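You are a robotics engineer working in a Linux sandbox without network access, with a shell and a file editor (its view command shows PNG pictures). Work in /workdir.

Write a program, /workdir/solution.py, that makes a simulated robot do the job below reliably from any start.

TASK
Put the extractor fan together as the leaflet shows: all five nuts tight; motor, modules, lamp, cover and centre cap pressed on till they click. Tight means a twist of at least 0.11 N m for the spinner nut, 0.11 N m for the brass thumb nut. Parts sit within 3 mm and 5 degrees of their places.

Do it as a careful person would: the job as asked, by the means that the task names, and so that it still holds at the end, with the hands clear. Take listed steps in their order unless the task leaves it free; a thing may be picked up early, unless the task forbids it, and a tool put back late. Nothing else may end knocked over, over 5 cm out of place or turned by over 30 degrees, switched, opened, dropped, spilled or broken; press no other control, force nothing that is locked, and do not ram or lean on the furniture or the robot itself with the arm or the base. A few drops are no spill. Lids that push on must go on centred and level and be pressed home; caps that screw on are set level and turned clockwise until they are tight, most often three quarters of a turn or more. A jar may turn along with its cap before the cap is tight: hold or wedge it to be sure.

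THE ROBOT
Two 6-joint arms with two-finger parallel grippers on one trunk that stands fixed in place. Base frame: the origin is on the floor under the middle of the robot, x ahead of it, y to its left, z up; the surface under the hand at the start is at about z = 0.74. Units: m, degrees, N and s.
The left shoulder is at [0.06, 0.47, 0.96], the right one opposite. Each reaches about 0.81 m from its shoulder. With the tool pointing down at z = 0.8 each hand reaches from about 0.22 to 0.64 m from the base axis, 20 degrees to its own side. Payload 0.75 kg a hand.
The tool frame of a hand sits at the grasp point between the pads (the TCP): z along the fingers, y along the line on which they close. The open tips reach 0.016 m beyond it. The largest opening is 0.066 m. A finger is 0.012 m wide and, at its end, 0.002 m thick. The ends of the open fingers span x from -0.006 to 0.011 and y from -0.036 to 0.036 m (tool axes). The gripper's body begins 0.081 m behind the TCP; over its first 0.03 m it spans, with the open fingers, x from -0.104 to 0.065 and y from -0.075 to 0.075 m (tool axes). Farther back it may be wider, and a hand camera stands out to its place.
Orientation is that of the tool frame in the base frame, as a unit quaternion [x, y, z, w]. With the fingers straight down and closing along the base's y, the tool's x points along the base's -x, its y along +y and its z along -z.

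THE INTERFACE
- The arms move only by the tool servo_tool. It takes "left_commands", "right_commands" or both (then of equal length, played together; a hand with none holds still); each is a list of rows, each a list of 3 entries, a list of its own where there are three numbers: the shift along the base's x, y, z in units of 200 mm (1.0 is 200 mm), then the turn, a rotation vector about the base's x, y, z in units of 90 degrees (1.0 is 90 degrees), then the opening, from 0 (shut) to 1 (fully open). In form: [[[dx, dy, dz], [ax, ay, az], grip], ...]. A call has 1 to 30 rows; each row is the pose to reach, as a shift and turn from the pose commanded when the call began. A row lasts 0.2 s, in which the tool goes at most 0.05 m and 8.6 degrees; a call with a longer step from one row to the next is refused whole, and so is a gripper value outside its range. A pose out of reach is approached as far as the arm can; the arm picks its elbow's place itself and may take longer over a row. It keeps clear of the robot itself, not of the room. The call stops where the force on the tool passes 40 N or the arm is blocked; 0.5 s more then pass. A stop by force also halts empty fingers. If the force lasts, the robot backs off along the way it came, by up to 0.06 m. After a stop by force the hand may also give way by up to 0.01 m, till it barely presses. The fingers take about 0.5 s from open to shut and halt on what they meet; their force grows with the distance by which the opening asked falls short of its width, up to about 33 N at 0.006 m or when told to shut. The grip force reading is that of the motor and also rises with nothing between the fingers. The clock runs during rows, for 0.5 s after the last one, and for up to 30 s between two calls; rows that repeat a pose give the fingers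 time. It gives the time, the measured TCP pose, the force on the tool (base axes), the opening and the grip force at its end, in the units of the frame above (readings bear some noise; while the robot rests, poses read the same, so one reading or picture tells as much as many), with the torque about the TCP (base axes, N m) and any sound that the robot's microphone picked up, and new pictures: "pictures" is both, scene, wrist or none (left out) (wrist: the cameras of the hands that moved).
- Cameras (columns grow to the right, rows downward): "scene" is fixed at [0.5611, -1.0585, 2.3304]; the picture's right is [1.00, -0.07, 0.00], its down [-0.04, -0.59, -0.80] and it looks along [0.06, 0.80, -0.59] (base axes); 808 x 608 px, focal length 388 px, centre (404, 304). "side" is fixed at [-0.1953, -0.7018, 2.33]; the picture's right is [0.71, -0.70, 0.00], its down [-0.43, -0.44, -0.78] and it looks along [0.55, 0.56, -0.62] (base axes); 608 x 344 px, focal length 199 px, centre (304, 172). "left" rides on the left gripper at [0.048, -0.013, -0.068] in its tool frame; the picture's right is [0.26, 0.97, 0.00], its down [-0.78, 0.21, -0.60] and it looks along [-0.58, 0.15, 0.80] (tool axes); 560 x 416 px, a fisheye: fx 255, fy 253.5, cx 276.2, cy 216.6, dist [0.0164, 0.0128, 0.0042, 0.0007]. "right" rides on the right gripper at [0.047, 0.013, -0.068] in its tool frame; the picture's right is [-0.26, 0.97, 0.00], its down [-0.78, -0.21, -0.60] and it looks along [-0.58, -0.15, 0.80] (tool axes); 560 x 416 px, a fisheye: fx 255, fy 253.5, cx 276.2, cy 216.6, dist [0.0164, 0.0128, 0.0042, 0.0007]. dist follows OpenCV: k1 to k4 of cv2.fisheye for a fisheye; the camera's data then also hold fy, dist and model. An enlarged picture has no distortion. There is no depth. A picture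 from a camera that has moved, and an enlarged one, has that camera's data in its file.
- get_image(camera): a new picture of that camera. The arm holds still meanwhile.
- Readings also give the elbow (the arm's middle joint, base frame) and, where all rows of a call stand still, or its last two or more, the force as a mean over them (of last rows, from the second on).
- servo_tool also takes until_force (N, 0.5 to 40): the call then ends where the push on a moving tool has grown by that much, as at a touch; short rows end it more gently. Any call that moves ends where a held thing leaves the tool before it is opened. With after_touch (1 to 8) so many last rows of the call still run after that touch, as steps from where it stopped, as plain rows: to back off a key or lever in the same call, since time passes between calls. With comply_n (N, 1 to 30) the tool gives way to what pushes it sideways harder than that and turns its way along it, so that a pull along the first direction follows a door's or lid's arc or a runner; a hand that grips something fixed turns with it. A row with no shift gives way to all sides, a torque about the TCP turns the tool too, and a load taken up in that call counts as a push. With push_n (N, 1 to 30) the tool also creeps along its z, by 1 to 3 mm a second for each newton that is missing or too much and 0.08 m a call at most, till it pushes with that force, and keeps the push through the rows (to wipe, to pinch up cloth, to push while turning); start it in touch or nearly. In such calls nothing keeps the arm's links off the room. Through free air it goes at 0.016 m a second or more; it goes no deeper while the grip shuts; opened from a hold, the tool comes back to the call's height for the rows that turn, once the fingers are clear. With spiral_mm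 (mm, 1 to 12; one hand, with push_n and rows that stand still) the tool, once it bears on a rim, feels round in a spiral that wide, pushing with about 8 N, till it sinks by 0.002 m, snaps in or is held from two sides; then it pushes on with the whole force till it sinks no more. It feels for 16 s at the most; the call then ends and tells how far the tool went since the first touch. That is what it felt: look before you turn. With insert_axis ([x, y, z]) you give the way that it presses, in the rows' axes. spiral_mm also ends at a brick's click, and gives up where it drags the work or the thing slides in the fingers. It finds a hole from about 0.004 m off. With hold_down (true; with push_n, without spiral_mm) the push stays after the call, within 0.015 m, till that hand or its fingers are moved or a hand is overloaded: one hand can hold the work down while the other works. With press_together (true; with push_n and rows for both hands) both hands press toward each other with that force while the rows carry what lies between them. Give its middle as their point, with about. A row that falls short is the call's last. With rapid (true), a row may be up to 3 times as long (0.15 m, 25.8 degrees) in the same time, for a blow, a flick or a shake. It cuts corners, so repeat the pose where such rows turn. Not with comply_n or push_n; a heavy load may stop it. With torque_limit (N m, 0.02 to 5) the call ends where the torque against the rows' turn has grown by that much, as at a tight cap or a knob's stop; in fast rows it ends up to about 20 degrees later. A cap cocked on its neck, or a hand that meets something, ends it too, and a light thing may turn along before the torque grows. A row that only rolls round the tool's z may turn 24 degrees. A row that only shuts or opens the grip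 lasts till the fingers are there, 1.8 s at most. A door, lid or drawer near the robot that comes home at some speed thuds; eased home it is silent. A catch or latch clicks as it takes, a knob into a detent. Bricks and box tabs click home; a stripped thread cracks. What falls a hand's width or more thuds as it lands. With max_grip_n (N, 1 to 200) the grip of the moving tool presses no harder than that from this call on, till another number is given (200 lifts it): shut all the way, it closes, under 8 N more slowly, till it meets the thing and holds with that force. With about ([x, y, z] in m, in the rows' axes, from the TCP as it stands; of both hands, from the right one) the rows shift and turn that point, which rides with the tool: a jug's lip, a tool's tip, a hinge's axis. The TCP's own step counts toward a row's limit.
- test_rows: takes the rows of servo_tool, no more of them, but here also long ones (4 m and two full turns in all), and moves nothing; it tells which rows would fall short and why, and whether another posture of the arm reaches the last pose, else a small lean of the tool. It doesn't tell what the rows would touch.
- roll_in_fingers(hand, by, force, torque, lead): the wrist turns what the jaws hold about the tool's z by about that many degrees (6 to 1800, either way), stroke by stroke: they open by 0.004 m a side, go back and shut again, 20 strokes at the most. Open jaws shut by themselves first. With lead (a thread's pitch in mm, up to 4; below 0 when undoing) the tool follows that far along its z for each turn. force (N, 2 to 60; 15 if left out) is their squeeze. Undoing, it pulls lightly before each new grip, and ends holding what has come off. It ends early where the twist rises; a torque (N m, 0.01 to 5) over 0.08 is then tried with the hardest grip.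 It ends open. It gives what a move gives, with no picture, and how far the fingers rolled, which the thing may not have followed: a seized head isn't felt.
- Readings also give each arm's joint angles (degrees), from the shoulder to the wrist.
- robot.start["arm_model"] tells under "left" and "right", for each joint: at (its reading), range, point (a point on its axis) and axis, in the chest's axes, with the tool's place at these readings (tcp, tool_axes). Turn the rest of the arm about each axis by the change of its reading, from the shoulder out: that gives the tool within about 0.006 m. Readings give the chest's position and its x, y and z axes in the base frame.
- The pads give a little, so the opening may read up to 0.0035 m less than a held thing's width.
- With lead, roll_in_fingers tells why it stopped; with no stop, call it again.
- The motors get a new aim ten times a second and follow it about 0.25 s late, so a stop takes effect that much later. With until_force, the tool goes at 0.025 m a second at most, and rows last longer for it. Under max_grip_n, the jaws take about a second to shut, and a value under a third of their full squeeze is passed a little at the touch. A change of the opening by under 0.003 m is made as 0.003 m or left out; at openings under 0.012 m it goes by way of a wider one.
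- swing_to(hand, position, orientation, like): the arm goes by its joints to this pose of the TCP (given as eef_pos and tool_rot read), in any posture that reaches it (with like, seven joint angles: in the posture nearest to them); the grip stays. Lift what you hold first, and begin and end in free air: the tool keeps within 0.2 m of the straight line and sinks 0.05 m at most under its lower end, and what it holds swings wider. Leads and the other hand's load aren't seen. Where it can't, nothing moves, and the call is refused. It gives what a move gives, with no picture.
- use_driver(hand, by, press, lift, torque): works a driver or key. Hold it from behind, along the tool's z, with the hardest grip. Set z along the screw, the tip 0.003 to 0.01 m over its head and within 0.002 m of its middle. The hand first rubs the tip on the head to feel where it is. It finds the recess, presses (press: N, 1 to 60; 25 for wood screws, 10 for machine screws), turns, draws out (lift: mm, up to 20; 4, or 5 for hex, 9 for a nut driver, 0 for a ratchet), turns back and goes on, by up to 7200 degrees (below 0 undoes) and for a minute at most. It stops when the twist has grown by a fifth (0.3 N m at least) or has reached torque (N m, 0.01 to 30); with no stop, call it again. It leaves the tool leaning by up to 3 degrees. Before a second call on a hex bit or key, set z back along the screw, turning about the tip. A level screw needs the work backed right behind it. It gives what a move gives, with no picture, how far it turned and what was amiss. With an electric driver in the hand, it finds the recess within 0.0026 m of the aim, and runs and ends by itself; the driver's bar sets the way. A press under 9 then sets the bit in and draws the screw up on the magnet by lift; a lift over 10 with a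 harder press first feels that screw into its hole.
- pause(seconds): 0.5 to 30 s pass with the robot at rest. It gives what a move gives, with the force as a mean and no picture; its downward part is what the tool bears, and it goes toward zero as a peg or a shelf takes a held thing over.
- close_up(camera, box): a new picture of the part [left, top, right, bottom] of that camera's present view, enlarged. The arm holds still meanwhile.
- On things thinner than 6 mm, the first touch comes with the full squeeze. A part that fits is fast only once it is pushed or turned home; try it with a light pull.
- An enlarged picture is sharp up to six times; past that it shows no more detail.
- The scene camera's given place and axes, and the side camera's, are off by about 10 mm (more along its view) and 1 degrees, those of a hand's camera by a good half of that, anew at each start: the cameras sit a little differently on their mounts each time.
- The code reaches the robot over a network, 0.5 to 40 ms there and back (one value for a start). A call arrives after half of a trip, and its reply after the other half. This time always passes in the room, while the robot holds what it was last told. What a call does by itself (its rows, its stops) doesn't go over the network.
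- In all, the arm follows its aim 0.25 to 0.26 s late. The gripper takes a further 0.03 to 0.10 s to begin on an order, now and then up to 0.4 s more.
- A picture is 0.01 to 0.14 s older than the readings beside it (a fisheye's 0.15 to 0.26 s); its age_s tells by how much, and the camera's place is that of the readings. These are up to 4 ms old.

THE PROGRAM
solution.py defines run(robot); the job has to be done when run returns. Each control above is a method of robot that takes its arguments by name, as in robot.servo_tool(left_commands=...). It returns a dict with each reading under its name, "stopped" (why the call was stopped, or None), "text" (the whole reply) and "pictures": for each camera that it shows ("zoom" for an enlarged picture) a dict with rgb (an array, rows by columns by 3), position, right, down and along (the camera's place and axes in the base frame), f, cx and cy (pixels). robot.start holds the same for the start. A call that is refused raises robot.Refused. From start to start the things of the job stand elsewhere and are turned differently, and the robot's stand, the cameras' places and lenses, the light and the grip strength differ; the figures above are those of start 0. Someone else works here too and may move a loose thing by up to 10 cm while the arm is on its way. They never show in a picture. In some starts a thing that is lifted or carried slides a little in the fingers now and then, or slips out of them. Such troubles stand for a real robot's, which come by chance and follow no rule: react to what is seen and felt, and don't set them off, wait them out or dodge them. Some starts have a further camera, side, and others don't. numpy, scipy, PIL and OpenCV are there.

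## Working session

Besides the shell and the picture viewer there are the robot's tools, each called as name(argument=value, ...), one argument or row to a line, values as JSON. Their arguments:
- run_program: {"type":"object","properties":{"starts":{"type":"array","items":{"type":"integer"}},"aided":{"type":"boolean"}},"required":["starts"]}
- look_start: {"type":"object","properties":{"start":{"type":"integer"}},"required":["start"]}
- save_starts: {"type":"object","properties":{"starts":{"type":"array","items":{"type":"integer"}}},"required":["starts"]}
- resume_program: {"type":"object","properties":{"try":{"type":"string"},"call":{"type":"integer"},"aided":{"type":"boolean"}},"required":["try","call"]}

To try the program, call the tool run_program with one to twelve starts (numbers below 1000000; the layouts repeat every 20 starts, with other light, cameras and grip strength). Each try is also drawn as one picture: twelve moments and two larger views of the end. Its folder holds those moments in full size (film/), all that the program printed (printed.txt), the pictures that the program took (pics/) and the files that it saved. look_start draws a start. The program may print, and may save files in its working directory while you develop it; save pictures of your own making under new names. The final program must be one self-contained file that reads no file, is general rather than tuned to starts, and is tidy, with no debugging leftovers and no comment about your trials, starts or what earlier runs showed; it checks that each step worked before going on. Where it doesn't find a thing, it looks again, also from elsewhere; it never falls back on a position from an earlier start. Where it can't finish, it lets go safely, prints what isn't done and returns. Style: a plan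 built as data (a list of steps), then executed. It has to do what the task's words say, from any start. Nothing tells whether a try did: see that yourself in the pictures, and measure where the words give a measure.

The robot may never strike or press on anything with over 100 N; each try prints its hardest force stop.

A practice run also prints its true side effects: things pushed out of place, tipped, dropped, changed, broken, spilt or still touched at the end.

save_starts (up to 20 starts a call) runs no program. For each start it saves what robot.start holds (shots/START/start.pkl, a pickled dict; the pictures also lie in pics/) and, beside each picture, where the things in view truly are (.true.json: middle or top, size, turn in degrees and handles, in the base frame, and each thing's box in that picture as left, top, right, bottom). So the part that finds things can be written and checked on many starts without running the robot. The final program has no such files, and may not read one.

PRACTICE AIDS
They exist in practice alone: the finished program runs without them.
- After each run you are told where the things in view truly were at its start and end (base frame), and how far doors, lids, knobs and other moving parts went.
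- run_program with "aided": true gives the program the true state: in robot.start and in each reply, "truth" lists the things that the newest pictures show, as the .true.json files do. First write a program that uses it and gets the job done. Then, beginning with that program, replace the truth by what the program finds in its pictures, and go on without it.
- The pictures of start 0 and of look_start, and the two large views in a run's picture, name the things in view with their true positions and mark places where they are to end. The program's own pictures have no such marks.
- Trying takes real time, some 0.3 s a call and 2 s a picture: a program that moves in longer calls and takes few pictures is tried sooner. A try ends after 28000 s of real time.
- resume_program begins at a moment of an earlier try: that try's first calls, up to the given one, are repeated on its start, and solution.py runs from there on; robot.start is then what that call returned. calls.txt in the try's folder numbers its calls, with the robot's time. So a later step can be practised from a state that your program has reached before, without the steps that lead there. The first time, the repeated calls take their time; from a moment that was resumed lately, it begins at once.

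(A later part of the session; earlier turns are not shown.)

```bash
cd /workdir; ls; ls dev src; wc -l src/*; cat dev/b.sh; cat dev/r.py
```

```text
__pycache__
dev
pics
runs
shots
solution.py
src
start0
t_list.py
dev:
__pycache__
a7.py
a8.py
a9.py
b.sh
cal0.pkl
cal0.py
col.pkl
d1.py
d2.py
d3.py
d4.py
d5.py
d6.py
d7.py
d8.py
e1.py
e10.py
e11.py
e12.py
e13.py
e14.py
e15.py
e16.py
e17.py
e18.py
e19.py
e2.py
e20.py
e21.py
e22.py
e23.py
e24.py
e3.py
e4.py
e5.py
e6.py
e7.py
e8.py
e9.py
ed.py
h.py
io_.py
k1.py
k2.py
k3.py
kin.py
lib.py
m_f.py
m_g.py
m_h.py
m_p.py
m_q.py
m_r.py
m_s.py
mfit.py
mk.sh
mock.py
mont.py
p1.py
p2.py
q.py
r.py
sv.py
t1.py
t2.py
t3.py
t4.py
v.py
x.py
xlib.py

src:
s1_geometry.py
s2_models.py
s2_parts.py
s3_vision.py
s4_arm.py
s5_motion.py
s5b_find.py
s6_bench.py
s7_hands.py
s8_fitter.py
s9_plan.py
   122 src/s1_geometry.py
   280 src/s2_models.py
    63 src/s2_parts.py
   198 src/s3_vision.py
   210 src/s4_arm.py
   226 src/s5_motion.py
   111 src/s5b_find.py
   283 src/s6_bench.py
   138 src/s7_hands.py
   543 src/s8_fitter.py
    49 src/s9_plan.py
  2223 total
#!/bin/bash
# build: library into dev/lib.py, and solution.py = library + given dev scripts
cd /workdir; cat $(ls src/s*.py | LC_ALL=C sort) > dev/lib.py; cat dev/lib.py "$@" > solution.py; python3 -m py_compile solution.py


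PATIENCE=7
```

```bash
cd /workdir; cat src/s1_geometry.py src/s2_models.py src/s2_parts.py
```

```text
"""Puts the extractor fan together.

The hand cameras are calibrated on the fingers and on the housing. Every thing is found by
matching an edge model of it, is measured again in the fingers and against its place before it
goes in, and is checked there afterwards. Lengths are in mm, angles in radians, and a pose is a
4 x 4 matrix in the base frame unless said otherwise.
"""
from copy import copy
from dataclasses import dataclass
from functools import lru_cache
from itertools import permutations

import cv2
import numpy as np
from scipy.optimize import lsq_linear
from scipy.spatial.transform import Rotation

DEG = np.pi / 180
TABLE = 740.0
BOARD_THICKNESS = 9.0
DECK_FRONT, DECK_TOP = 178.0, 830.0


class Trouble(Exception):
    """An action did not work out; it may be tried again."""


# ---------------------------------------------------------------------------------- geometry

def move(x=0.0, y=0.0, z=0.0):
    """Translation; arrays give a stack of poses."""
    offset = np.stack(np.broadcast_arrays(x, y, z), -1)
    pose = np.tile(np.eye(4), offset.shape[:-1] + (1, 1))
    pose[..., :3, 3] = offset
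    return pose


def turn(axis, angle):
    """Rotation about "x", "y" or "z"; an array gives a stack of poses."""
    i, j = {"x": (1, 2), "y": (2, 0), "z": (0, 1)}[axis]
    pose = np.tile(np.eye(4), np.shape(angle) + (1, 1))
    pose[..., i, i] = pose[..., j, j] = np.cos(angle)
    pose[..., j, i] = np.sin(angle)
    pose[..., i, j] = -np.sin(angle)
    return pose


def from_vector(vector):
    """Pose from a shift and a rotation vector."""
    vector = np.asarray(vector, float)
    pose = move(*np.moveaxis(vector[..., :3], -1, 0))
    pose[..., :3, :3] = Rotation.from_rotvec(vector[..., 3:]).as_matrix()
    return pose


def to_vector(pose):
    return np.concatenate([pose[..., :3, 3], Rotation.from_matrix(pose[..., :3, :3]).as_rotvec()], -1)


inverse = np.linalg.inv


def apply(pose, points):
    return points @ np.swapaxes(pose[..., :3, :3], -1, -2) + pose[..., None, :3, 3]


def unit(vector):
    vector = np.asarray(vector, float)
    return vector / np.maximum(np.linalg.norm(vector, axis=-1, keepdims=True), 1e-12)


def length(vector):
    return np.linalg.norm(vector, axis=-1)


def lean(pose):
    """Angle between a pose's z axis and the vertical."""
    return np.arccos(np.clip(pose[..., 2, 2], -1, 1))


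def heading(pose):
    return np.arctan2(pose[..., 1, 0] - pose[..., 0, 1], pose[..., 0, 0] + pose[..., 1, 1])


def levelled(pose):
    return move(*pose[:3, 3]) @ turn("z", heading(pose))


def on_table(pose):
    return move(pose[0, 3], pose[1, 3], TABLE) @ turn("z", heading(pose))


def wrapped(angle, period=2 * np.pi):
    return (angle + period / 2) % period - period / 2


def around(count, period=2 * np.pi):
    return np.arange(count) * period / count


def compass(count):
    """Level unit vectors all around."""
    return np.c_[np.cos(around(count)), np.sin(around(count)), np.zeros(count)]


def spread(low, high, step):
    """Evenly spaced values from low to high, both included, no farther apart than step."""
    return np.linspace(low, high, int(np.ceil(abs(high - low) / step)) + 1)


def lattice(*axes):
    return np.stack(np.meshgrid(*axes, indexing="ij"), -1).reshape(-1, len(axes))


def products(first, second):
    """Every pose of one stack times every pose of another."""
    return (first.reshape(-1, 1, 4, 4) @ second.reshape(1, -1, 4, 4)).reshape(-1, 4, 4)


DOWN = turn("y", np.pi)


# ------------------------------------------------------------------------------------ shapes

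class Shape:
    """The edges that a thing shows, the solids that hide edges, and points all over its skin."""

    FACES = ((0, 1, 3), (4, 5, 7), (0, 1, 5), (2, 3, 7), (0, 2, 6), (1, 3, 7))
    EDGES = [(i, i | bit) for bit in (1, 2, 4) for i in range(8) if not i & bit]

    def __init__(self, spacing):
        self.spacing = spacing
        self.edges = np.zeros((0, 6))       # point, direction
        self.flanks = np.zeros((0, 5))      # axis x and y, radius, height, slope
        self.planes = np.zeros((0, 6, 4))   # the six faces of each block
        self.tubes = np.zeros((0, 6))       # axis x and y, inner and outer radius, bottom, top
        self.skin = np.zeros((0, 3))

    def _stations(self, span, least):
        count = max(least, int(span / self.spacing))
        return (np.arange(count) + 0.5) / count

    def line(self, start, end):
        start, end = np.array(start, float), np.array(end, float)
        points = start + self._stations(length(end - start), 2)[:, None] * (end - start)
        self.edges = np.r_[self.edges, np.c_[points, np.tile(unit(end - start), (len(points), 1))]]

    def polygon(self, corners):
        for start, end in zip(corners, np.roll(corners, 1, 0)):
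            self.line(start, end)

    def rectangle(self, x, y, width, depth, z):
        self.polygon(np.array([[-1, -1, 0], [1, -1, 0], [1, 1, 0], [-1, 1, 0]]) * [width / 2, depth / 2, 0] + [x, y, z])

    def circle(self, radius, z, x=0.0, y=0.0):
        angle = 2 * np.pi * self._stations(2 * np.pi * radius, 12)
        cos, sin, zero = np.cos(angle), np.sin(angle), 0 * angle
        self.edges = np.r_[self.edges, np.c_[x + radius * cos, y + radius * sin, z + zero, -sin, cos, zero]]

    def flank(self, low, high, x=0.0, y=0.0):
        """The side of a cylinder or cone between two (radius, height) pairs."""
        span = np.subtract(high, low, dtype=float)
        profile = low + self._stations(1.5 * length(span), 2)[:, None] * span
        one = np.ones(len(profile))
        self.flanks = np.r_[self.flanks, np.c_[x * one, y * one, profile, span[0] / span[1] * one]]

    def tube(self, inner, outer, bottom, top, x=0.0, y=0.0):
        """A solid ring, or a solid cylinder if inner is 0."""
        self.tubes = np.r_[self.tubes, [[x, y, inner, outer, bottom, top]]]
        profile = np.r_[lattice(spread(inner, outer, 1.8), [bottom, top]), lattice([outer], spread(bottom, top, 1.8))]
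        angle = around(int(3.5 * outer) + 4)
        radius, z = profile[:, :1], profile[:, 1:] + 0 * angle
        points = np.stack([x + radius * np.cos(angle), y + radius * np.sin(angle), z], -1)
        self.skin = np.r_[self.skin, points.reshape(-1, 3)]

    def block(self, corners, edged=False):
        """A convex solid with eight corners in the order that lattice gives them."""
        corners = np.asarray(corners, float)
        a, b, c = (corners[list(index)] for index in zip(*self.FACES))
        normal = unit(np.cross(b - a, c - a))
        normal *= np.sign(((a - corners.mean(0)) * normal).sum(1))[:, None]
        self.planes = np.r_[self.planes, [np.c_[normal, -(normal * a).sum(1)]]]
        cube = corners.reshape(2, 2, 2, 3)
        steps = [spread(0, 1, self.spacing / max(length(np.diff(cube, axis=k)).max(), 1e-3)) for k in range(3)]
        shares = np.concatenate([lattice(*[[0, 1] if k == face else steps[k] for k in range(3)]) for face in range(3)])
        weights = np.prod(np.abs(1 - lattice([0, 1], [0, 1], [0, 1]) - shares[:, None]), axis=2)
        self.skin = np.r_[self.skin, weights @ corners]
        for i, j in self.EDGES if edged else ():
            self.line(corners[i], corners[j])

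    def box(self, x, y, z, edged=False):
        self.block(lattice(x, y, z), edged)

    def lathe(self, profile, bore=0.0, x=0.0, y=0.0):
        """A turned body whose outer corners are the (radius, height) pairs, from the bottom up."""
        for radius, z in profile:
            self.circle(radius, z, x, y)
        for low, high in zip(profile, profile[1:]):
            if high[1] > low[1]:
                self.tube(bore, min(low[0], high[0]), low[1] - 0.3, high[1] + 0.3, x, y)
            if high[1] - low[1] > 2.1:
                self.flank(low, high, x, y)

    def add(self, other, pose, edged):
        """Takes in another shape that stands upright at a pose; unless edged, it only hides things."""
        def shifted(rows, heights):
            rows = rows.copy()
            rows[:, :2] = rows[:, :2] @ pose[:2, :2].T + pose[:2, 3]
            rows[:, heights] += pose[2, 3]
            return rows

        self.planes = np.r_[self.planes, other.planes @ inverse(pose)]
        self.tubes = np.r_[self.tubes, shifted(other.tubes, [4, 5])]
        self.skin = np.r_[self.skin, apply(pose, other.skin)]
        if edged:
            self.edges = np.r_[self.edges, np.c_[apply(pose, other.edges[:, :3]), other.edges[:, 3:] @ pose[:3, :3].T]]
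            self.flanks = np.r_[self.flanks, shifted(other.flanks, [3])]

    def outline(self, eye):
        """Points and directions of all edges, with the flanks as they show from eye."""
        x, y, radius, z, slope = self.flanks.T
        cosine = (radius + slope * (eye[2] - z)) / np.maximum(np.hypot(eye[0] - x, eye[1] - y), 1e-6)
        found = [self.edges]
        for side in (-1, 1):
            angle = np.arctan2(eye[1] - y, eye[0] - x) + side * np.arccos(np.clip(cosine, -1, 1))
            cos, sin = np.cos(angle), np.sin(angle)
            rows = np.c_[x + radius * cos, y + radius * sin, z, unit(np.c_[slope * cos, slope * sin, 1 + 0 * z])]
            found.append(rows[np.abs(cosine) < 1])
        return np.concatenate(found)

    def hides(self, points, eye, slack=0.35):
        """Which points cannot be seen from eye; the solids count as thinner by slack."""
        ray = eye - points + 1e-7
        hidden = np.zeros(len(points), bool)
        if len(self.planes):
            normals, offsets = self.planes[..., :3].reshape(-1, 3).T, self.planes[..., 3].ravel()
            rate = (ray @ normals).reshape(len(points), len(self.planes), 6)
            crossing = -(points @ normals + offsets + slack).reshape(rate.shape) / rate
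            enter = np.where(rate < 0, crossing, 0).max(2)
            hidden |= (np.maximum(enter, 0) < np.minimum(np.where(rate > 0, crossing, 1).min(2), 1)).any(1)
        if len(self.tubes):
            x, y, inner, outer, bottom, top = self.tubes.T
            dx, dy, dz = ray.T[..., None]
            px, py, pz = points[:, :1] - x, points[:, 1:2] - y, points[:, 2:]
            square = dx * dx + dy * dy
            nearest = -(px * dx + py * dy) / square
            miss = nearest ** 2 - (px * px + py * py) / square
            outside = np.sqrt(np.maximum(miss + (outer - slack) ** 2 / square, 0))
            inside = np.sqrt(np.maximum(miss + (inner + slack) ** 2 * (inner > 0) / square, 0))
            low, high = (bottom + slack - pz) / dz, (top - slack - pz) / dz
            enter = np.maximum(np.maximum(np.minimum(low, high), nearest - outside), 0)
            leave = np.minimum(np.minimum(np.maximum(low, high), nearest + outside), 1)
            hidden |= ((enter < leave) & ((enter < nearest - inside) | (leave > nearest + inside))).any(1)
        return hidden


DUCT_X = -30.0
SOCKET_X = 76.0
PLATE_TOP = 10.0
DUCT_TOP = 64.0
STUDS = [(DUCT_X + x, y) for x in (-58.0, 58.0) for y in (-58.0, 58.0)]


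def housing_shape():
    shape = Shape(2.5)
    shape.box((-108, 108), (-80, 80), (0, PLATE_TOP), edged=True)
    shape.lathe([(53.4, PLATE_TOP), (53.4, DUCT_TOP)], 49.9, DUCT_X)
    shape.circle(49.9, DUCT_TOP, DUCT_X)
    for x, y, inner, outer, top in ((DUCT_X, 0, 20.3, 23.8, 19.7), (SOCKET_X, -58, 7.3, 10.6, 17.3)):
        shape.tube(inner, outer, PLATE_TOP, top, x, y)
        shape.flank((outer, PLATE_TOP), (outer, top), x, y)
        for radius, z in ((inner, top), (outer, top), (inner, PLATE_TOP)):
            shape.circle(radius, z, x, y)
    shape.circle(10.6, PLATE_TOP, SOCKET_X, -58)
    for x, y in STUDS:
        shape.lathe([(6.95, PLATE_TOP), (6.95, DUCT_TOP), (2.5, DUCT_TOP), (2.5, 77.5)], 0, x, y)
    top = 17.7
    for z in (PLATE_TOP, top):
        for y, width, depth in ((20, 34.6, 91.8), (42, 23.4, 35.3), (-8, 23.4, 23.4)):
            shape.rectangle(SOCKET_X, y, width, depth, z)
    for y in ((-25.9, -19.7), (3.7, 24.35), (59.65, 65.9)):
        shape.box((SOCKET_X - 17.3, SOCKET_X + 17.3), y, (PLATE_TOP - 1, top))
    for x in ((-17.3, -11.7), (11.7, 17.3)):
        shape.box(np.add(x, SOCKET_X), (-25.9, 65.9), (PLATE_TOP - 1, top))
    return shape


def turned_shape(profile, bore=0.0, rims=()):
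    shape = Shape(1.2)
    shape.lathe(profile, bore)
    for radius, z in rims:
        shape.circle(radius, z)
    return shape


def spinner_shape():
    shape = turned_shape([(12, 0.3), (12, 10.8)], rims=[(4, 0)])
    dome = [(12, 10.8), (11.3, 12.9), (10, 14.8), (8.3, 16.2), (6.3, 17.2), (3, 17.9)]
    for low, high in zip(dome, dome[1:]):
        shape.tube(0, high[0], low[1] - 0.3, high[1])
        shape.flank(low, high)
    return shape


def module_shape(depth):
    shape = Shape(1.5)
    shape.box((-10.9, 10.9), (-depth / 2, depth / 2), (0.1, 27.8), edged=True)
    shape.tube(0, 5, 27, 29.6)
    shape.circle(5, 29.6)
    return shape


def cover_shape():
    shape = Shape(2.0)
    shape.box((-21, 21), (-49.5, 49.5), (0, 35.7), edged=True)
    return shape


def impeller_shape():
    shape = turned_shape([(17, 0), (17, 24)], 3.35, [(3.35, 24), (3.35, 0)])
    for angle in around(5):
        blade = turn("z", angle) @ move(z=9.2) @ turn("x", 23.5 * DEG)
        for side in (-1, 1):
            shape.line(*apply(blade, np.array([[17, 7.4 * side, 0], [38, 13.3 * side, 0]])))
        shape.line(*apply(blade, np.array([[44.1, -8, 0], [44.1, 8, 0]])))
        corners = np.r_[lattice([15], [-6.5, 6.5], [-2, 0]), lattice([44], [-13, 13], [-2, 0])]
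        shape.block(apply(blade, corners))
    return shape


def grille_shape():
    shape = Shape(2.0)
    shape.lathe([(21.05, 3.5), (21.05, 22.8)], 15.9)
    shape.tube(15.9, 56.6, 0, 3)
    for radius, z in ((15.9, 22.3), (32, 3.5), (42.65, 3.5), (53, 3.5), (56.65, 3.5)):
        shape.circle(radius, z)
    for angle in around(4) + np.pi / 4:
        x, y, _ = apply(turn("z", angle), np.array([[82.0, 0, 0]]))[0]
        shape.tube(3.1, 9, 0, 4, x, y)
        for radius, z in ((9, 4), (3.1, 4), (9, 0)):
            shape.circle(radius, z, x, y)
        shape.block(apply(turn("z", angle), lattice([55, 75], [-5, 5], [0, 4])))
        for side in (-5, 5):
            shape.line(*apply(turn("z", angle), np.array([[58, side, 4], [73, side, 4]])))
    return shape


def board_shape():
    shape = Shape(4.0)
    shape.box((-135, 135), (-150, 150), (0, BOARD_THICKNESS), edged=True)
    shape.rectangle(0, 0, 264, 294, BOARD_THICKNESS)
    return shape


def leaflet_shape():
    shape = Shape(5.0)
    shape.block(np.r_[lattice([-96, 96], [-210, 210], [0]), lattice([57, 60], [-210, 210], [265])])
    shape.polygon(np.array([[-96, -210, 0], [-96, 210, 0], [57, 210, 265], [57, -210, 265]]))
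    return shape


def room_shape(foot, top):
    """Room that is left for things that have not been seen yet."""
    shape = Shape(8.0)
    shape.block(np.r_[lattice(*foot), lattice(*top)])
    return shape


FINGERTIP = 16.0


def finger_wedge(opening, side):
    tip = lattice([FINGERTIP], [-1.4, 8.0], [0, 1.65])
    root = lattice([-25], [-15.8, 16.7], [4.1, 18.7])
    return (np.r_[tip, root][:, [1, 2, 0]] + [0, opening / 2, 0]) * [1, side, 1]


@lru_cache(maxsize=None)
def fingers_shape(opening):
    """Both fingers in the tool frame."""
    shape = Shape(2.0)
    for side in (-1, 1):
        wedge = finger_wedge(opening, side)
        shape.block(wedge)
        for i, j in Shape.EDGES:
            if i < 4:
                shape.line(wedge[i], wedge[j])
        rows = [wedge[4:]] + [lattice([-width, width], side * (opening / 2 + np.array([4, 36])), [z])
                              for width, z in ((20, -42), (22, -81))]
        for near, far in zip(rows, rows[1:]):
            shape.block(np.r_[near, far])
    return shape


HOUSING = housing_shape()
BOARD = board_shape()
LEAFLET = leaflet_shape()
ROOM_FOR_PARTS = room_shape(([230, 640], [-650, 650], [0]), ([230, 640], [-650, 650], [80]))
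ROOM_FOR_LEAFLET = room_shape(([560, 820], [-400, 450], [0]), ([690, 820], [-400, 450], [270]))



# A paint is a list of boxes in (log red/green, log blue/green, log brightness), less those of the grey mats.
BLUE = (((-1.0, 0.05, -3), (-0.18, 0.5, 2)),)
GREEN = (((-1.2, -0.9, -3), (-0.15, -0.15, 2)),)
RED = (((0.7, -0.45, -3), (3.0, 0.3, 2)),)
ORANGE = (((0.24, -1.5, -3), (0.9, -0.42, 2)),)
BRASS = (((0.04, -1.5, -3), (0.42, -0.39, 2)),)
SHINING_BRASS = BRASS + (((-0.02, -0.4, 0.42), (0.16, 0.02, 2)),)
BLACK = (((-0.1, -0.2, -3), (0.22, 0.1, -0.28)),)
WHITE = (((-0.01, -0.13, 0.17), (0.13, 0.04, 2)),)
GREY = WHITE + (((0.025, -0.1, -0.8), (0.11, 0.04, 2)),)

UPRIGHT, LYING, UPSIDE_DOWN = 0.0, np.pi / 2, np.pi


@dataclass(eq=False)
class Kind:
    """One sort of part. Its frame has z up and the origin under its middle when it is the right way up."""
    name: str
    shape: Shape
    symmetry: int       # how many headings look alike; 0 for a round part
    widths: tuple       # across x and across y, where the fingers may hold it
    tips: float         # height of the fingertips on it
    waist: float        # height of the middle of the sides that the fingers may hold
    rests: tuple        # the leans at which it can come to rest
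    coats: tuple        # paint, between which heights, and the share of it that has to show
    mark: tuple = None  # a ring that only one end has: radius, height, and how far off the radius may be

    def __post_init__(self):
        skin = self.shape.skin
        self.height = skin[:, 2].max()
        self.radius = length(skin[:, :2]).max()
        self.core = np.ptp(skin[:, :2], axis=0).min() / 2
        self.hull = skin[np.unique(np.round(skin / max(3, self.radius / 8)), axis=0, return_index=True)[1]]
        self.spins = turn("z", around(self.symmetry or 24))
        self.patches = [skin[(skin[:, 2] >= low) & (skin[:, 2] <= high)] for _, low, high, _ in self.coats]
        self.patches = [points[::len(points) // 300 + 1] for points in self.patches]

    def middle(self, pose):
        return (pose @ move(z=self.waist))[..., :3, 3]

    def flipped(self, pose):
        return pose @ move(z=2 * self.waist) @ turn("x", np.pi)


ANY_WAY = (UPRIGHT, LYING, UPSIDE_DOWN)
BRASS_COATS = ((BRASS, -1, 15, 0.1), (SHINING_BRASS, -1, 15, 0.75))
MOTOR = Kind("motor", turned_shape([(20, 1.5), (20, 16), (20, 24), (20, 28.5), (18.5, 30), (6, 30), (6, 31), (3, 31),
                                    (3, 62), (2, 63)]),
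             0, (40, 40), 15, 16, (UPRIGHT, LYING), ((GREY + ORANGE, 1, 31, 0.7),))
IMPELLER = Kind("impeller", impeller_shape(), 5, (34, 34), 14.5, 12, (UPRIGHT,), ((BLUE, -1, 25, 0.7),))
SPINNER = Kind("spinner nut", spinner_shape(), 0, (24, 24), 3.5, 6, ANY_WAY, ((BLACK, -1, 19, 0.6),), (4, 0, 1.5))
LAMP = Kind("lamp", turned_shape([(7, 0.3), (7, 12), (7, 22), (5, 24)]),
            0, (14, 14), 11, 12, (UPRIGHT, LYING), ((RED, 13, 25, 0.7), (BLACK, -1, 10, 0.3)))
SENSOR = Kind("humidity sensor", module_shape(21.8), 4, (22, 22), 13, 14, ANY_WAY, ((ORANGE, -1, 26, 0.75),), (5, 29.6, 0.9))
TIMER = Kind("timer", module_shape(33.8), 2, (22, 34), 13, 14, ANY_WAY, ((GREEN, -1, 26, 0.75),), (5, 29.6, 0.9))
COVER = Kind("terminal cover", cover_shape(), 2, (42, None), 20, 18, (UPRIGHT,), ((GREY, -1, 36, 0.7),))
GRILLE = Kind("grille", grille_shape(), 4, (42, 42), 9, 12, (UPRIGHT,), ((WHITE, 2, 24, 0.35),))
NUT = Kind("thumb nut", turned_shape([(9.45, 0), (10, 0.55), (10, 11.45), (9.45, 12)], 2.95, [(2.95, 12), (4, 0)]),
           0, (20, 20), 4, 6, ANY_WAY, BRASS_COATS, (4, 0, 0.45))
CAP = Kind("centre cap", turned_shape([(15.7, 0), (15.7, 5.4), (21, 5.6), (21, 12), (19, 14)]),
           0, (42, 42), 7, 9, ANY_WAY, BRASS_COATS)
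```

```bash
cd /workdir; cat src/s3_vision.py src/s4_arm.py
```

```text
# ------------------------------------------------------------------------------------ vision

class View:
    """An enlarged picture of a hand camera, with the camera's pose and what blocks its sight."""

    def __init__(self, picture, pose, screens, neutral):
        self.focal = float(picture["f"])
        self.centre = np.array([picture["cx"], picture["cy"]]) - 0.5
        self.rgb = np.ascontiguousarray(picture["rgb"][..., :3])
        self.size = np.array(self.rgb.shape[1::-1])
        self.pose = pose
        self.screens = screens
        self.neutral = neutral
        self._develop(self.rgb)

    def _develop(self, rgb):
        self.lab = cv2.GaussianBlur(cv2.cvtColor(rgb.astype(np.float32) / 255, cv2.COLOR_RGB2Lab), (0, 0), 0.9)
        self._fields, self._paints = {}, {}

    def without_print(self):
        """The same view with small dark marks wiped out."""
        view = copy(self)
        view._develop(cv2.medianBlur(cv2.morphologyEx(self.rgb, cv2.MORPH_CLOSE, np.ones((9, 9))), 9))
        return view

    def pixels(self, points):
        """Pixels of points given in the camera's frame."""
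        return self.centre + self.focal * points[..., :2] / np.maximum(points[..., 2:], 1.0)

    def project(self, points):
        return self.pixels(apply(inverse(self.pose), points))

    def shows(self, points):
        """Which points lie in the picture and behind none of its screens."""
        pixels = self.project(points)
        seen = ((pixels > 3) & (pixels < self.size - 4)).all(1)
        for shape, pose in self.screens:
            local = inverse(pose)
            seen[seen] = ~shape.hides(apply(local, points[seen]), (local @ self.pose)[:3, 3], slack=-0.5)
        return seen

    def edges(self, shape, pose, screened=True):
        """The edge points of a shape that can be seen: in its own frame, as pixels, and their normals."""
        relative = inverse(self.pose) @ pose
        eye = inverse(relative)[:3, 3]
        outline = shape.outline(eye)
        outline = outline[~shape.hides(outline[:, :3], eye)]
        if screened:
            outline = outline[self.shows(apply(pose, outline[:, :3]))]
        pixels = self.pixels(apply(relative, outline[:, :3]))
        along = unit(self.pixels(apply(relative, outline[:, :3] + 0.05 * outline[:, 3:])) - pixels)
        return outline[:, :3], pixels, along[:, ::-1] * [-1, 1]

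    def seek(self, pixels, normals, reach):
        """Distance along each normal to the likeliest edge in the picture, and its strength from 0 to 1."""
        step = max(0.5, reach / 16)
        offsets = np.arange(-np.ceil(reach / step) - 2, np.ceil(reach / step) + 3) * step
        profile = 0
        for aside in (-2, -1, 0, 1, 2):
            at = (pixels + aside * normals[:, ::-1] * [1, -1])[:, None] + offsets[:, None] * normals[:, None]
            profile += cv2.remap(self.lab, at.astype(np.float32), None, cv2.INTER_LINEAR, borderMode=cv2.BORDER_REPLICATE)
        slope = length(profile[:, 2:] - profile[:, :-2]) / 5
        before, middle, after = slope[:, :-2], slope[:, 1:-1], slope[:, 2:]
        strength = ((middle >= before) & (middle > after) & (middle > 0.5)) * (middle / (middle + 2)) ** 2
        best = (np.arange(len(pixels)), (strength * np.exp(-1.4 * (offsets[2:-2] / reach) ** 2)).argmax(1))
        peak = (before - after)[best] / np.minimum(2 * (before + after - 2 * middle)[best], -1e-6)
        return offsets[2:-2][best[1]] + step * np.clip(peak, -0.5, 0.5), strength[best]

    def field(self, level):
        """Edge directions as doubled-angle vectors, on a grid 2 ** level times coarser and with an empty rim."""
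        if level not in self._fields:
            lab = self.lab
            for _ in range(level):
                lab = cv2.pyrDown(lab)
            gx, gy = cv2.Sobel(lab, cv2.CV_32F, 1, 0) / 8, cv2.Sobel(lab, cv2.CV_32F, 0, 1) / 8
            field = np.dstack([(gx * gx - gy * gy).sum(2), 2 * (gx * gy).sum(2)])
            field = cv2.GaussianBlur(field / (length(field)[..., None] + 4), (0, 0), 1.0)
            field[[0, -1]] = field[:, [0, -1]] = 0
            self._fields[level] = field
        return self._fields[level]

    def tones(self):
        """The picture in the terms that paints are given in."""
        red, green, blue = np.moveaxis(np.log(cv2.GaussianBlur(self.rgb.astype(np.float32), (0, 0), 1.0) + 6), -1, 0)
        return np.dstack([red - green, blue - green, (red + green + blue) / 3]) - np.float32(self.neutral)

    def sample(self, image, points):
        columns, rows = np.clip(np.rint(self.project(points)).astype(int), 0, self.size - 1).T
        return image[rows, columns]

    def painted(self, paint, points):
        """Which points fall on a pixel of a paint."""
        if paint not in self._paints:
            tones = self.tones()
            self._paints[paint] = np.any([cv2.inRange(tones, low, high) for low, high in paint], axis=0)
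        return self.sample(self._paints[paint], points)

    def scale(self, point):
        """Pixels per mm at a point."""
        return self.focal / max((inverse(self.pose) @ np.r_[point, 1])[2], 20.0)


@dataclass
class Match:
    """A fitted pose, the share of its edges that the pictures show, and how sharply they fix it."""
    pose: np.ndarray
    score: float
    information: np.ndarray


def sweep(view, shape, poses, offsets, step, keep, samples=90, peaks=1, screened=False):
    """The best few of all poses, each shifted by all offsets (step apart), by a rough comparison of edges."""
    level = int(np.clip(round(np.log2(step * view.scale(poses[0][:3, 3]) / 1.7)), 0, 4))
    field = view.field(level)
    height, width = field.shape[:2]
    field = field.reshape(-1, 2)
    to_camera = inverse(view.pose)
    shifts = (offsets @ to_camera[:3, :3].T).astype(np.float32)
    focal, (cx, cy) = np.float32(view.focal / 2 ** level), (view.centre / 2 ** level + 0.5).astype(np.float32)
    found = []
    for pose in poses:
        points, _, normals = view.edges(shape, pose, screened)
        if len(points) < 6:
            continue
        some = spread(0, len(points) - 1, max(1, len(points) / samples)).astype(int)
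        x, y, z = apply(to_camera @ pose, points[some]).astype(np.float32).T[:, None] + shifts.T[..., None]
        zoom = focal / np.maximum(z, 20)
        cells = np.clip(y * zoom + cy, 0, height - 1).astype(np.int32) * width
        cells += np.clip(x * zoom + cx, 0, width - 1).astype(np.int32)
        nx, ny = normals[some].T
        wanted = np.c_[nx * nx - ny * ny, 2 * nx * ny].astype(np.float32).ravel()
        scores = field.take(cells, 0).reshape(len(shifts), -1) @ wanted / len(some)
        for _ in range(peaks):
            best = offsets[scores.argmax()]
            found.append((scores.max(), move(*best) @ pose))
            scores[length(offsets - best) < 2.3 * step] = -1
    return [pose for _, pose in sorted(found, key=lambda entry: -entry[0])[:keep]] or [poses[0]]


def fit(views, shape, pose, reach, prior=None):
    """Pulls a shape onto the edges within reach (mm).

    A prior is a pose and six spreads, which hold in its own frame or in a frame that is given third.
    """
    damping = np.diag([0.02] * 3 + [10.0] * 3)
    widest = max(view.scale(pose[:3, 3]) for view in views) * reach
    ranges = [widest * 0.7 ** k for k in range(20) if widest * 0.7 ** k > 2.5] + [2.5, 2.0]
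    for pixels_off in ranges:
        rows = []
        for view in views:
            points, pixels, normals = view.edges(shape, pose)
            if len(points) < 6:
                continue
            offset, strength = view.seek(pixels, normals, pixels_off)
            relative = inverse(view.pose) @ pose
            depth = apply(relative, points)[:, 2:]
            slope = np.c_[view.focal * normals, -((pixels - view.centre) * normals).sum(1)] / depth @ relative[:3, :3]
            rows.append(np.c_[slope, np.cross(points, slope), offset, strength])
        if not rows:
            return Match(pose, 0.0, damping)
        rows = np.concatenate(rows)
        jacobian, offset, strength = rows[:, :6], rows[:, 6], rows[:, 7]
        stiffness, pull = np.zeros((6, 6)), np.zeros(6)
        if prior is not None:
            frame = inverse(prior[2]) @ prior[0] if len(prior) > 2 else np.eye(4)
            lever = np.cross(frame[:3, 3], frame[:3, :3].T).T
            scaled = np.block([[frame[:3, :3], lever], [np.zeros((3, 3)), frame[:3, :3]]]) / np.array(prior[1])[:, None]
            stiffness = scaled.T @ scaled
            pull = stiffness @ to_vector(inverse(pose) @ prior[0])
        change = np.zeros(6)
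        for _ in range(4):
            weight = strength / (1 + ((offset - jacobian @ change) / (0.28 * pixels_off)) ** 2)
            information = jacobian.T @ (jacobian * weight[:, None])
            change = np.linalg.solve(information + stiffness + damping, jacobian.T @ (weight * offset) + pull)
        pose = pose @ from_vector(change)
    agreement = np.sqrt(strength) * np.exp(-0.5 * (offset - jacobian @ change) ** 2)
    return Match(pose, agreement.sum() / max(len(agreement), 30), information)


def best_fit(views, shape, poses, reach, prior=None):
    return max((fit(views, shape, pose, reach, prior) for pose in poses), key=lambda match: match.score)


def jiggle(views, shape, match, distance, enough, prior=None):
    """Shakes a poor match out of a fit to the wrong edges."""
    for offset in np.r_[np.eye(3), -np.eye(3)] * distance:
        if match.score < enough:
            match = max(match, fit(views, shape, move(*offset) @ match.pose, distance, prior), key=lambda m: m.score)
    return match


def disc(radius, step, heights=(0.0,)):
    """Offsets that fill a level circle."""
    side = np.arange(-(radius // step), radius // step + 1) * step
    offsets = lattice(side, side, heights)
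    return offsets[length(offsets[:, :2]) <= radius + 1e-6]


# -------------------------------------------------------------------------------------- arms

UPPER_ARM, ELBOW_SET, FOREARM, HAND = 300.0, 60.0, 300.0, 199.8
JOINT_LOW = np.array([-120, -80, 30, -150, 16, -168]) * DEG
JOINT_HIGH = np.array([120, 66, 160, 150, 121, 168]) * DEG
WIDEST = 66.0


def forward(joints):
    """Pose of the tool in the shoulder's frame."""
    waist, shoulder, elbow, forearm, wrist, roll = np.moveaxis(joints, -1, 0)
    return (turn("z", waist) @ turn("y", shoulder) @ move(ELBOW_SET, 0, UPPER_ARM) @ turn("y", elbow)
            @ move(z=FOREARM) @ turn("z", forearm) @ turn("y", wrist) @ turn("z", roll) @ move(z=HAND))


def backward(pose):
    """Joint angles for a tool pose in the shoulder's frame; out of reach gives a straight elbow."""
    x, y, z = np.moveaxis(pose[..., :3, 3] - HAND * pose[..., :3, 2], -1, 0)
    upper, skew = np.hypot(UPPER_ARM, ELBOW_SET), np.arctan2(ELBOW_SET, UPPER_ARM)
    bend = np.arccos(np.clip((x * x + y * y + z * z - upper ** 2 - FOREARM ** 2) / (2 * upper * FOREARM), -1, 1))
    slant = np.arctan2(np.hypot(x, y), z) - np.arctan2(FOREARM * np.sin(bend), upper + FOREARM * np.cos(bend))
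    waist = np.arctan2(y, x)
    hand = turn("y", -slant - bend) @ turn("z", -waist) @ pose
    return np.stack([waist, slant - skew, bend + skew, np.arctan2(hand[..., 1, 2], hand[..., 0, 2]),
                     lean(hand), np.arctan2(hand[..., 2, 1], -hand[..., 2, 0])], -1)


def strain(joints):
    """How awkward a posture is: 0 well inside the joints' ranges, infinite outside them."""
    room = np.minimum(joints - JOINT_LOW, JOINT_HIGH - joints) / DEG
    return np.where(room.min(-1) < 0, np.inf, np.square(np.clip(1 - room / 20, 0, 1)).sum(-1))


class Arm:
    """One arm with its gripper and camera; all poses are true ones, as far as they are calibrated."""

    SAG = np.array([0, -1.2, -0.45, 0, 0, 0]) * DEG
    PLAY = np.array([0.1, 0.85, 0.45, 0.08, 0.08, 0.08]) * DEG
    SOFTNESS = np.array([6, 1, 1.15, 3, 6, 0])

    def __init__(self, link, name):
        self.link, self.name = link, name
        self.side = 1 if name == "left" else -1
        start = link.readings
        self.shoulder = move(*1000 * np.add(start["arm_model"][name]["point"][1], start["chest position"]))
        picture = start["pictures"][name]
        self.lens = np.array([picture["f"], picture["cx"], picture["cy"]])
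        self.frame = np.array(picture["rgb"].shape[1::-1])
        camera = move(*1000 * np.array(picture["position"]))
        axes = np.array([picture["right"], picture["down"], picture["along"]]).T
        camera[:3, :3] = Rotation.from_matrix(axes).as_matrix()
        self.given_mount = inverse(self.read_pose()) @ camera
        self.errors = np.zeros(18)      # joint offsets, error of the shoulder's pose, error of the camera's mount
        self.sag = self.SAG.copy()      # command minus angle of each joint, in the middle of its play
        self.trend = np.zeros(6)        # the way that each joint moved last
        self.aim = self.joints() + self.sag
        self.neutral = np.zeros(3)      # the mats' colour in this camera
        self.grip = WIDEST
        self.load = None                # the part in the fingers and its pose in the tool frame

    def reading(self, name):
        return self.link.readings[f"{self.name}_{name}"]

    def read_pose(self):
        pose = move(*1000 * np.array(self.reading("eef_pos")))
        pose[:3, :3] = Rotation.from_quat(self.reading("tool_rot")).as_matrix()
        return pose

    def joints(self):
        return backward(inverse(self.shoulder) @ self.read_pose())

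    def width(self):
        return 1000 * self.reading("grip_width")

    def push(self):
        """The upward force on the tool, with the joints' friction in it."""
        return self.reading("wrist_force")[2]

    def touch_force(self):
        """The reading that will tell of a touch from below, judged while the hand is still free."""
        return np.clip(self.push(), 3.5, 8.0) + 6.0

    def tool(self, joints=None, errors=None):
        joints = self.joints() if joints is None else joints
        errors = self.errors if errors is None else errors
        return self.shoulder @ from_vector(errors[6:12]) @ forward(joints + errors[:6])

    def mount(self, errors=None):
        return self.given_mount @ from_vector((self.errors if errors is None else errors)[12:])

    def solve(self, poses):
        return backward(inverse(self.shoulder @ from_vector(self.errors[6:12])) @ poses) - self.errors[:6]

    def straight(self, start, end, step):
        """Joint angles along a straight line of the tool, without its start."""
        twist = to_vector(inverse(start) @ end)
        shares = np.linspace(0, 1, int(max(length(twist[:3]) / step, length(twist[3:]) / (4 * DEG))) + 2)[1:]
        return self.solve(start @ from_vector(shares[:, None] * twist))

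    def follow(self, path, rest=2):
        """Drives through joint angles, leading each joint by its sag and its play."""
        aims = []
        for joints, change in zip(path, np.diff(np.r_[[self.joints()], path], axis=0)):
            self.trend = np.where(np.abs(change) > 0.03 * DEG, np.sign(change), self.trend)
            aims.append(joints + self.sag + self.trend * self.PLAY)
        self._send(aims, rest)
        self.sag = np.clip(self.aim - self.joints() - self.trend * self.PLAY, self.SAG - 1.2 * DEG, self.SAG + 1.2 * DEG)

    def nudge(self, wanted, tip):
        """A small shift and turn of a point of the hand, which reverses neither shoulder nor elbow for their wide play."""
        joints = self.joints()
        here, moved = self.tool(joints) @ tip, self.tool(joints + 1e-5 * np.eye(6)) @ tip
        slope = np.c_[moved[:, :3, 3] - here[:3, 3], to_vector(moved @ inverse(here))[:, 3:]].T / 1e-5
        weight = 1 / np.array([0.1, 0.1, 0.3, 1.5 * DEG, 1.5 * DEG, 0.5 * DEG])
        change = lsq_linear(np.r_[slope * weight[:, None], np.eye(6) / (2 * DEG)], np.r_[wanted * weight, np.zeros(6)],
                            ([-1, 0, 0, -1, -1, -1], 1), method="bvls").x
        trend = np.where(np.abs(change) > 0.03 * DEG, np.sign(change), self.trend)
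        play, self.trend = (trend - self.trend) * self.PLAY * [1, 0.5, 0.5, 1, 1, 1], trend
        self._send([self.aim + change + play], 1)

    def _yielding(self):
        """How the joints give way when the hand is pushed up by 1 mm; as a lead it pushes with no sideways part."""
        joints = self.joints()
        levers = (self.tool(joints + 1e-5 * np.eye(6)) - self.tool(joints))[:, 2, 3] / 1e-5
        return self.SOFTNESS * levers / (self.SOFTNESS @ np.square(levers))

    def bear_down(self, depth):
        """Pushes harder on what the hand rests on, by lowering its command."""
        self._send([self.aim - depth * self._yielding()], 1)

    def relax(self, push=0.0):
        """Commands the angles that the joints have, with no lead for their play, so that only a push is left."""
        self.trend = np.zeros(6)
        self._send([self.joints() + self.sag - push * self._yielding()], 1)

    def roll(self, angle, step=None, torque=None):
        """Turns the last joint to an angle, or until a torque is met."""
        rolls = spread(self.aim[5], angle, step)[1:] if step else [angle]
        self._send([np.r_[self.aim[:5], roll] for roll in rolls], 0, **({"torque_limit": torque} if torque else {}))

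    def feel_round(self, force, radius):
        """Pushes down and feels round in a spiral for the way in."""
        row = [[0, 0, 0], [0, 0, 0], self.grip / WIDEST]
        self.link.call("servo_tool", **{f"{self.name}_commands": [row] * 3}, push_n=force, spiral_mm=radius,
                       insert_axis=[0, 0, -1])
        self.reset_aim()

    def reset_aim(self):
        """Commands the pose that holds the arm where it is, so that the commanded pose is known again."""
        self.aim, self.trend = self.joints() + self.sag, np.zeros(6)
        pose = self.shoulder @ forward(self.aim)
        self.link.call("swing_to", hand=self.name, position=(pose[:3, 3] / 1000).tolist(),
                       orientation=Rotation.from_matrix(pose[:3, :3]).as_quat().tolist(), like=self.reading("joint angles"))

    def _send(self, aims, rest, **options):
        steps = []
        for start, end in zip([self.aim] + aims, aims):
            ends = forward(np.array([start, end]))
            twist = to_vector(inverse(ends[0]) @ ends[1])
            only_roll = np.allclose(start[:5], end[:5], rtol=0, atol=1e-9)
            count = int(abs(end[5] - start[5]) / (22 * DEG) if only_roll
                        else max(length(twist[:3]) / 44, length(twist[3:]) / (7.6 * DEG))) + 1
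            steps += list(np.linspace(start, end, count + 1)[1:])
        steps += steps[-1:] * rest
        for batch in np.array_split(steps, int(np.ceil(len(steps) / 30))):
            origin, poses = forward(self.aim), forward(batch)
            shifts = (poses[:, :3, 3] - origin[:3, 3]) / 200
            turns = to_vector(poses @ inverse(origin))[:, 3:] / (90 * DEG)
            rows = [[a.tolist(), b.tolist(), self.grip / WIDEST] for a, b in zip(shifts, turns)]
            reply = self.link.call("servo_tool", **{f"{self.name}_commands": rows}, **options)
            self.aim = batch[-1]
            if reply["stopped"] or "out of reach" in reply["text"]:
                self.reset_aim()
                raise Trouble(f"the {self.name} hand stopped: {reply['stopped'] or 'out of reach'}")

    def set_grip(self, width, rest=2):
        self.grip = float(np.clip(width, 0, WIDEST))
        self._send([self.aim], rest)

    def look(self, point, radius):
        """A view that takes in a ball around a point."""
        tool = self.tool()
        camera = tool @ self.mount()
        x, y, z = (inverse(camera) @ np.r_[point, 1])[:3]
        focal, centre = self.lens[0], self.lens[1:]
        middle = centre + unit([x, y]) * focal * np.arctan2(np.hypot(x, y), z)
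        half = np.clip(focal * np.arctan2(radius, length([x, y, z])), 36, 170)
        middle = np.clip(middle, half, self.frame - half)
        reply = self.link.call("close_up", camera=self.name, box=np.r_[middle - half, middle + half].tolist())
        return View(reply["pictures"]["zoom"], camera, [(fingers_shape(round(self.width())), tool)], self.neutral)


class Link:
    """The calls to the robot, with its latest readings."""

    def __init__(self, robot):
        self.robot = robot
        self.readings = dict(robot.start)
        self.clicks = 0

    def call(self, name, **arguments):
        try:
            reply = getattr(self.robot, name)(**arguments)
        except self.robot.Refused as refusal:
            raise Trouble(f"{name} was refused: {refusal}") from refusal
        self.readings.update({key: value for key, value in reply.items() if key != "pictures"})
        self.clicks += any(sound in str(reply.get("heard")) for sound in ("snap", "click"))
        return reply
```

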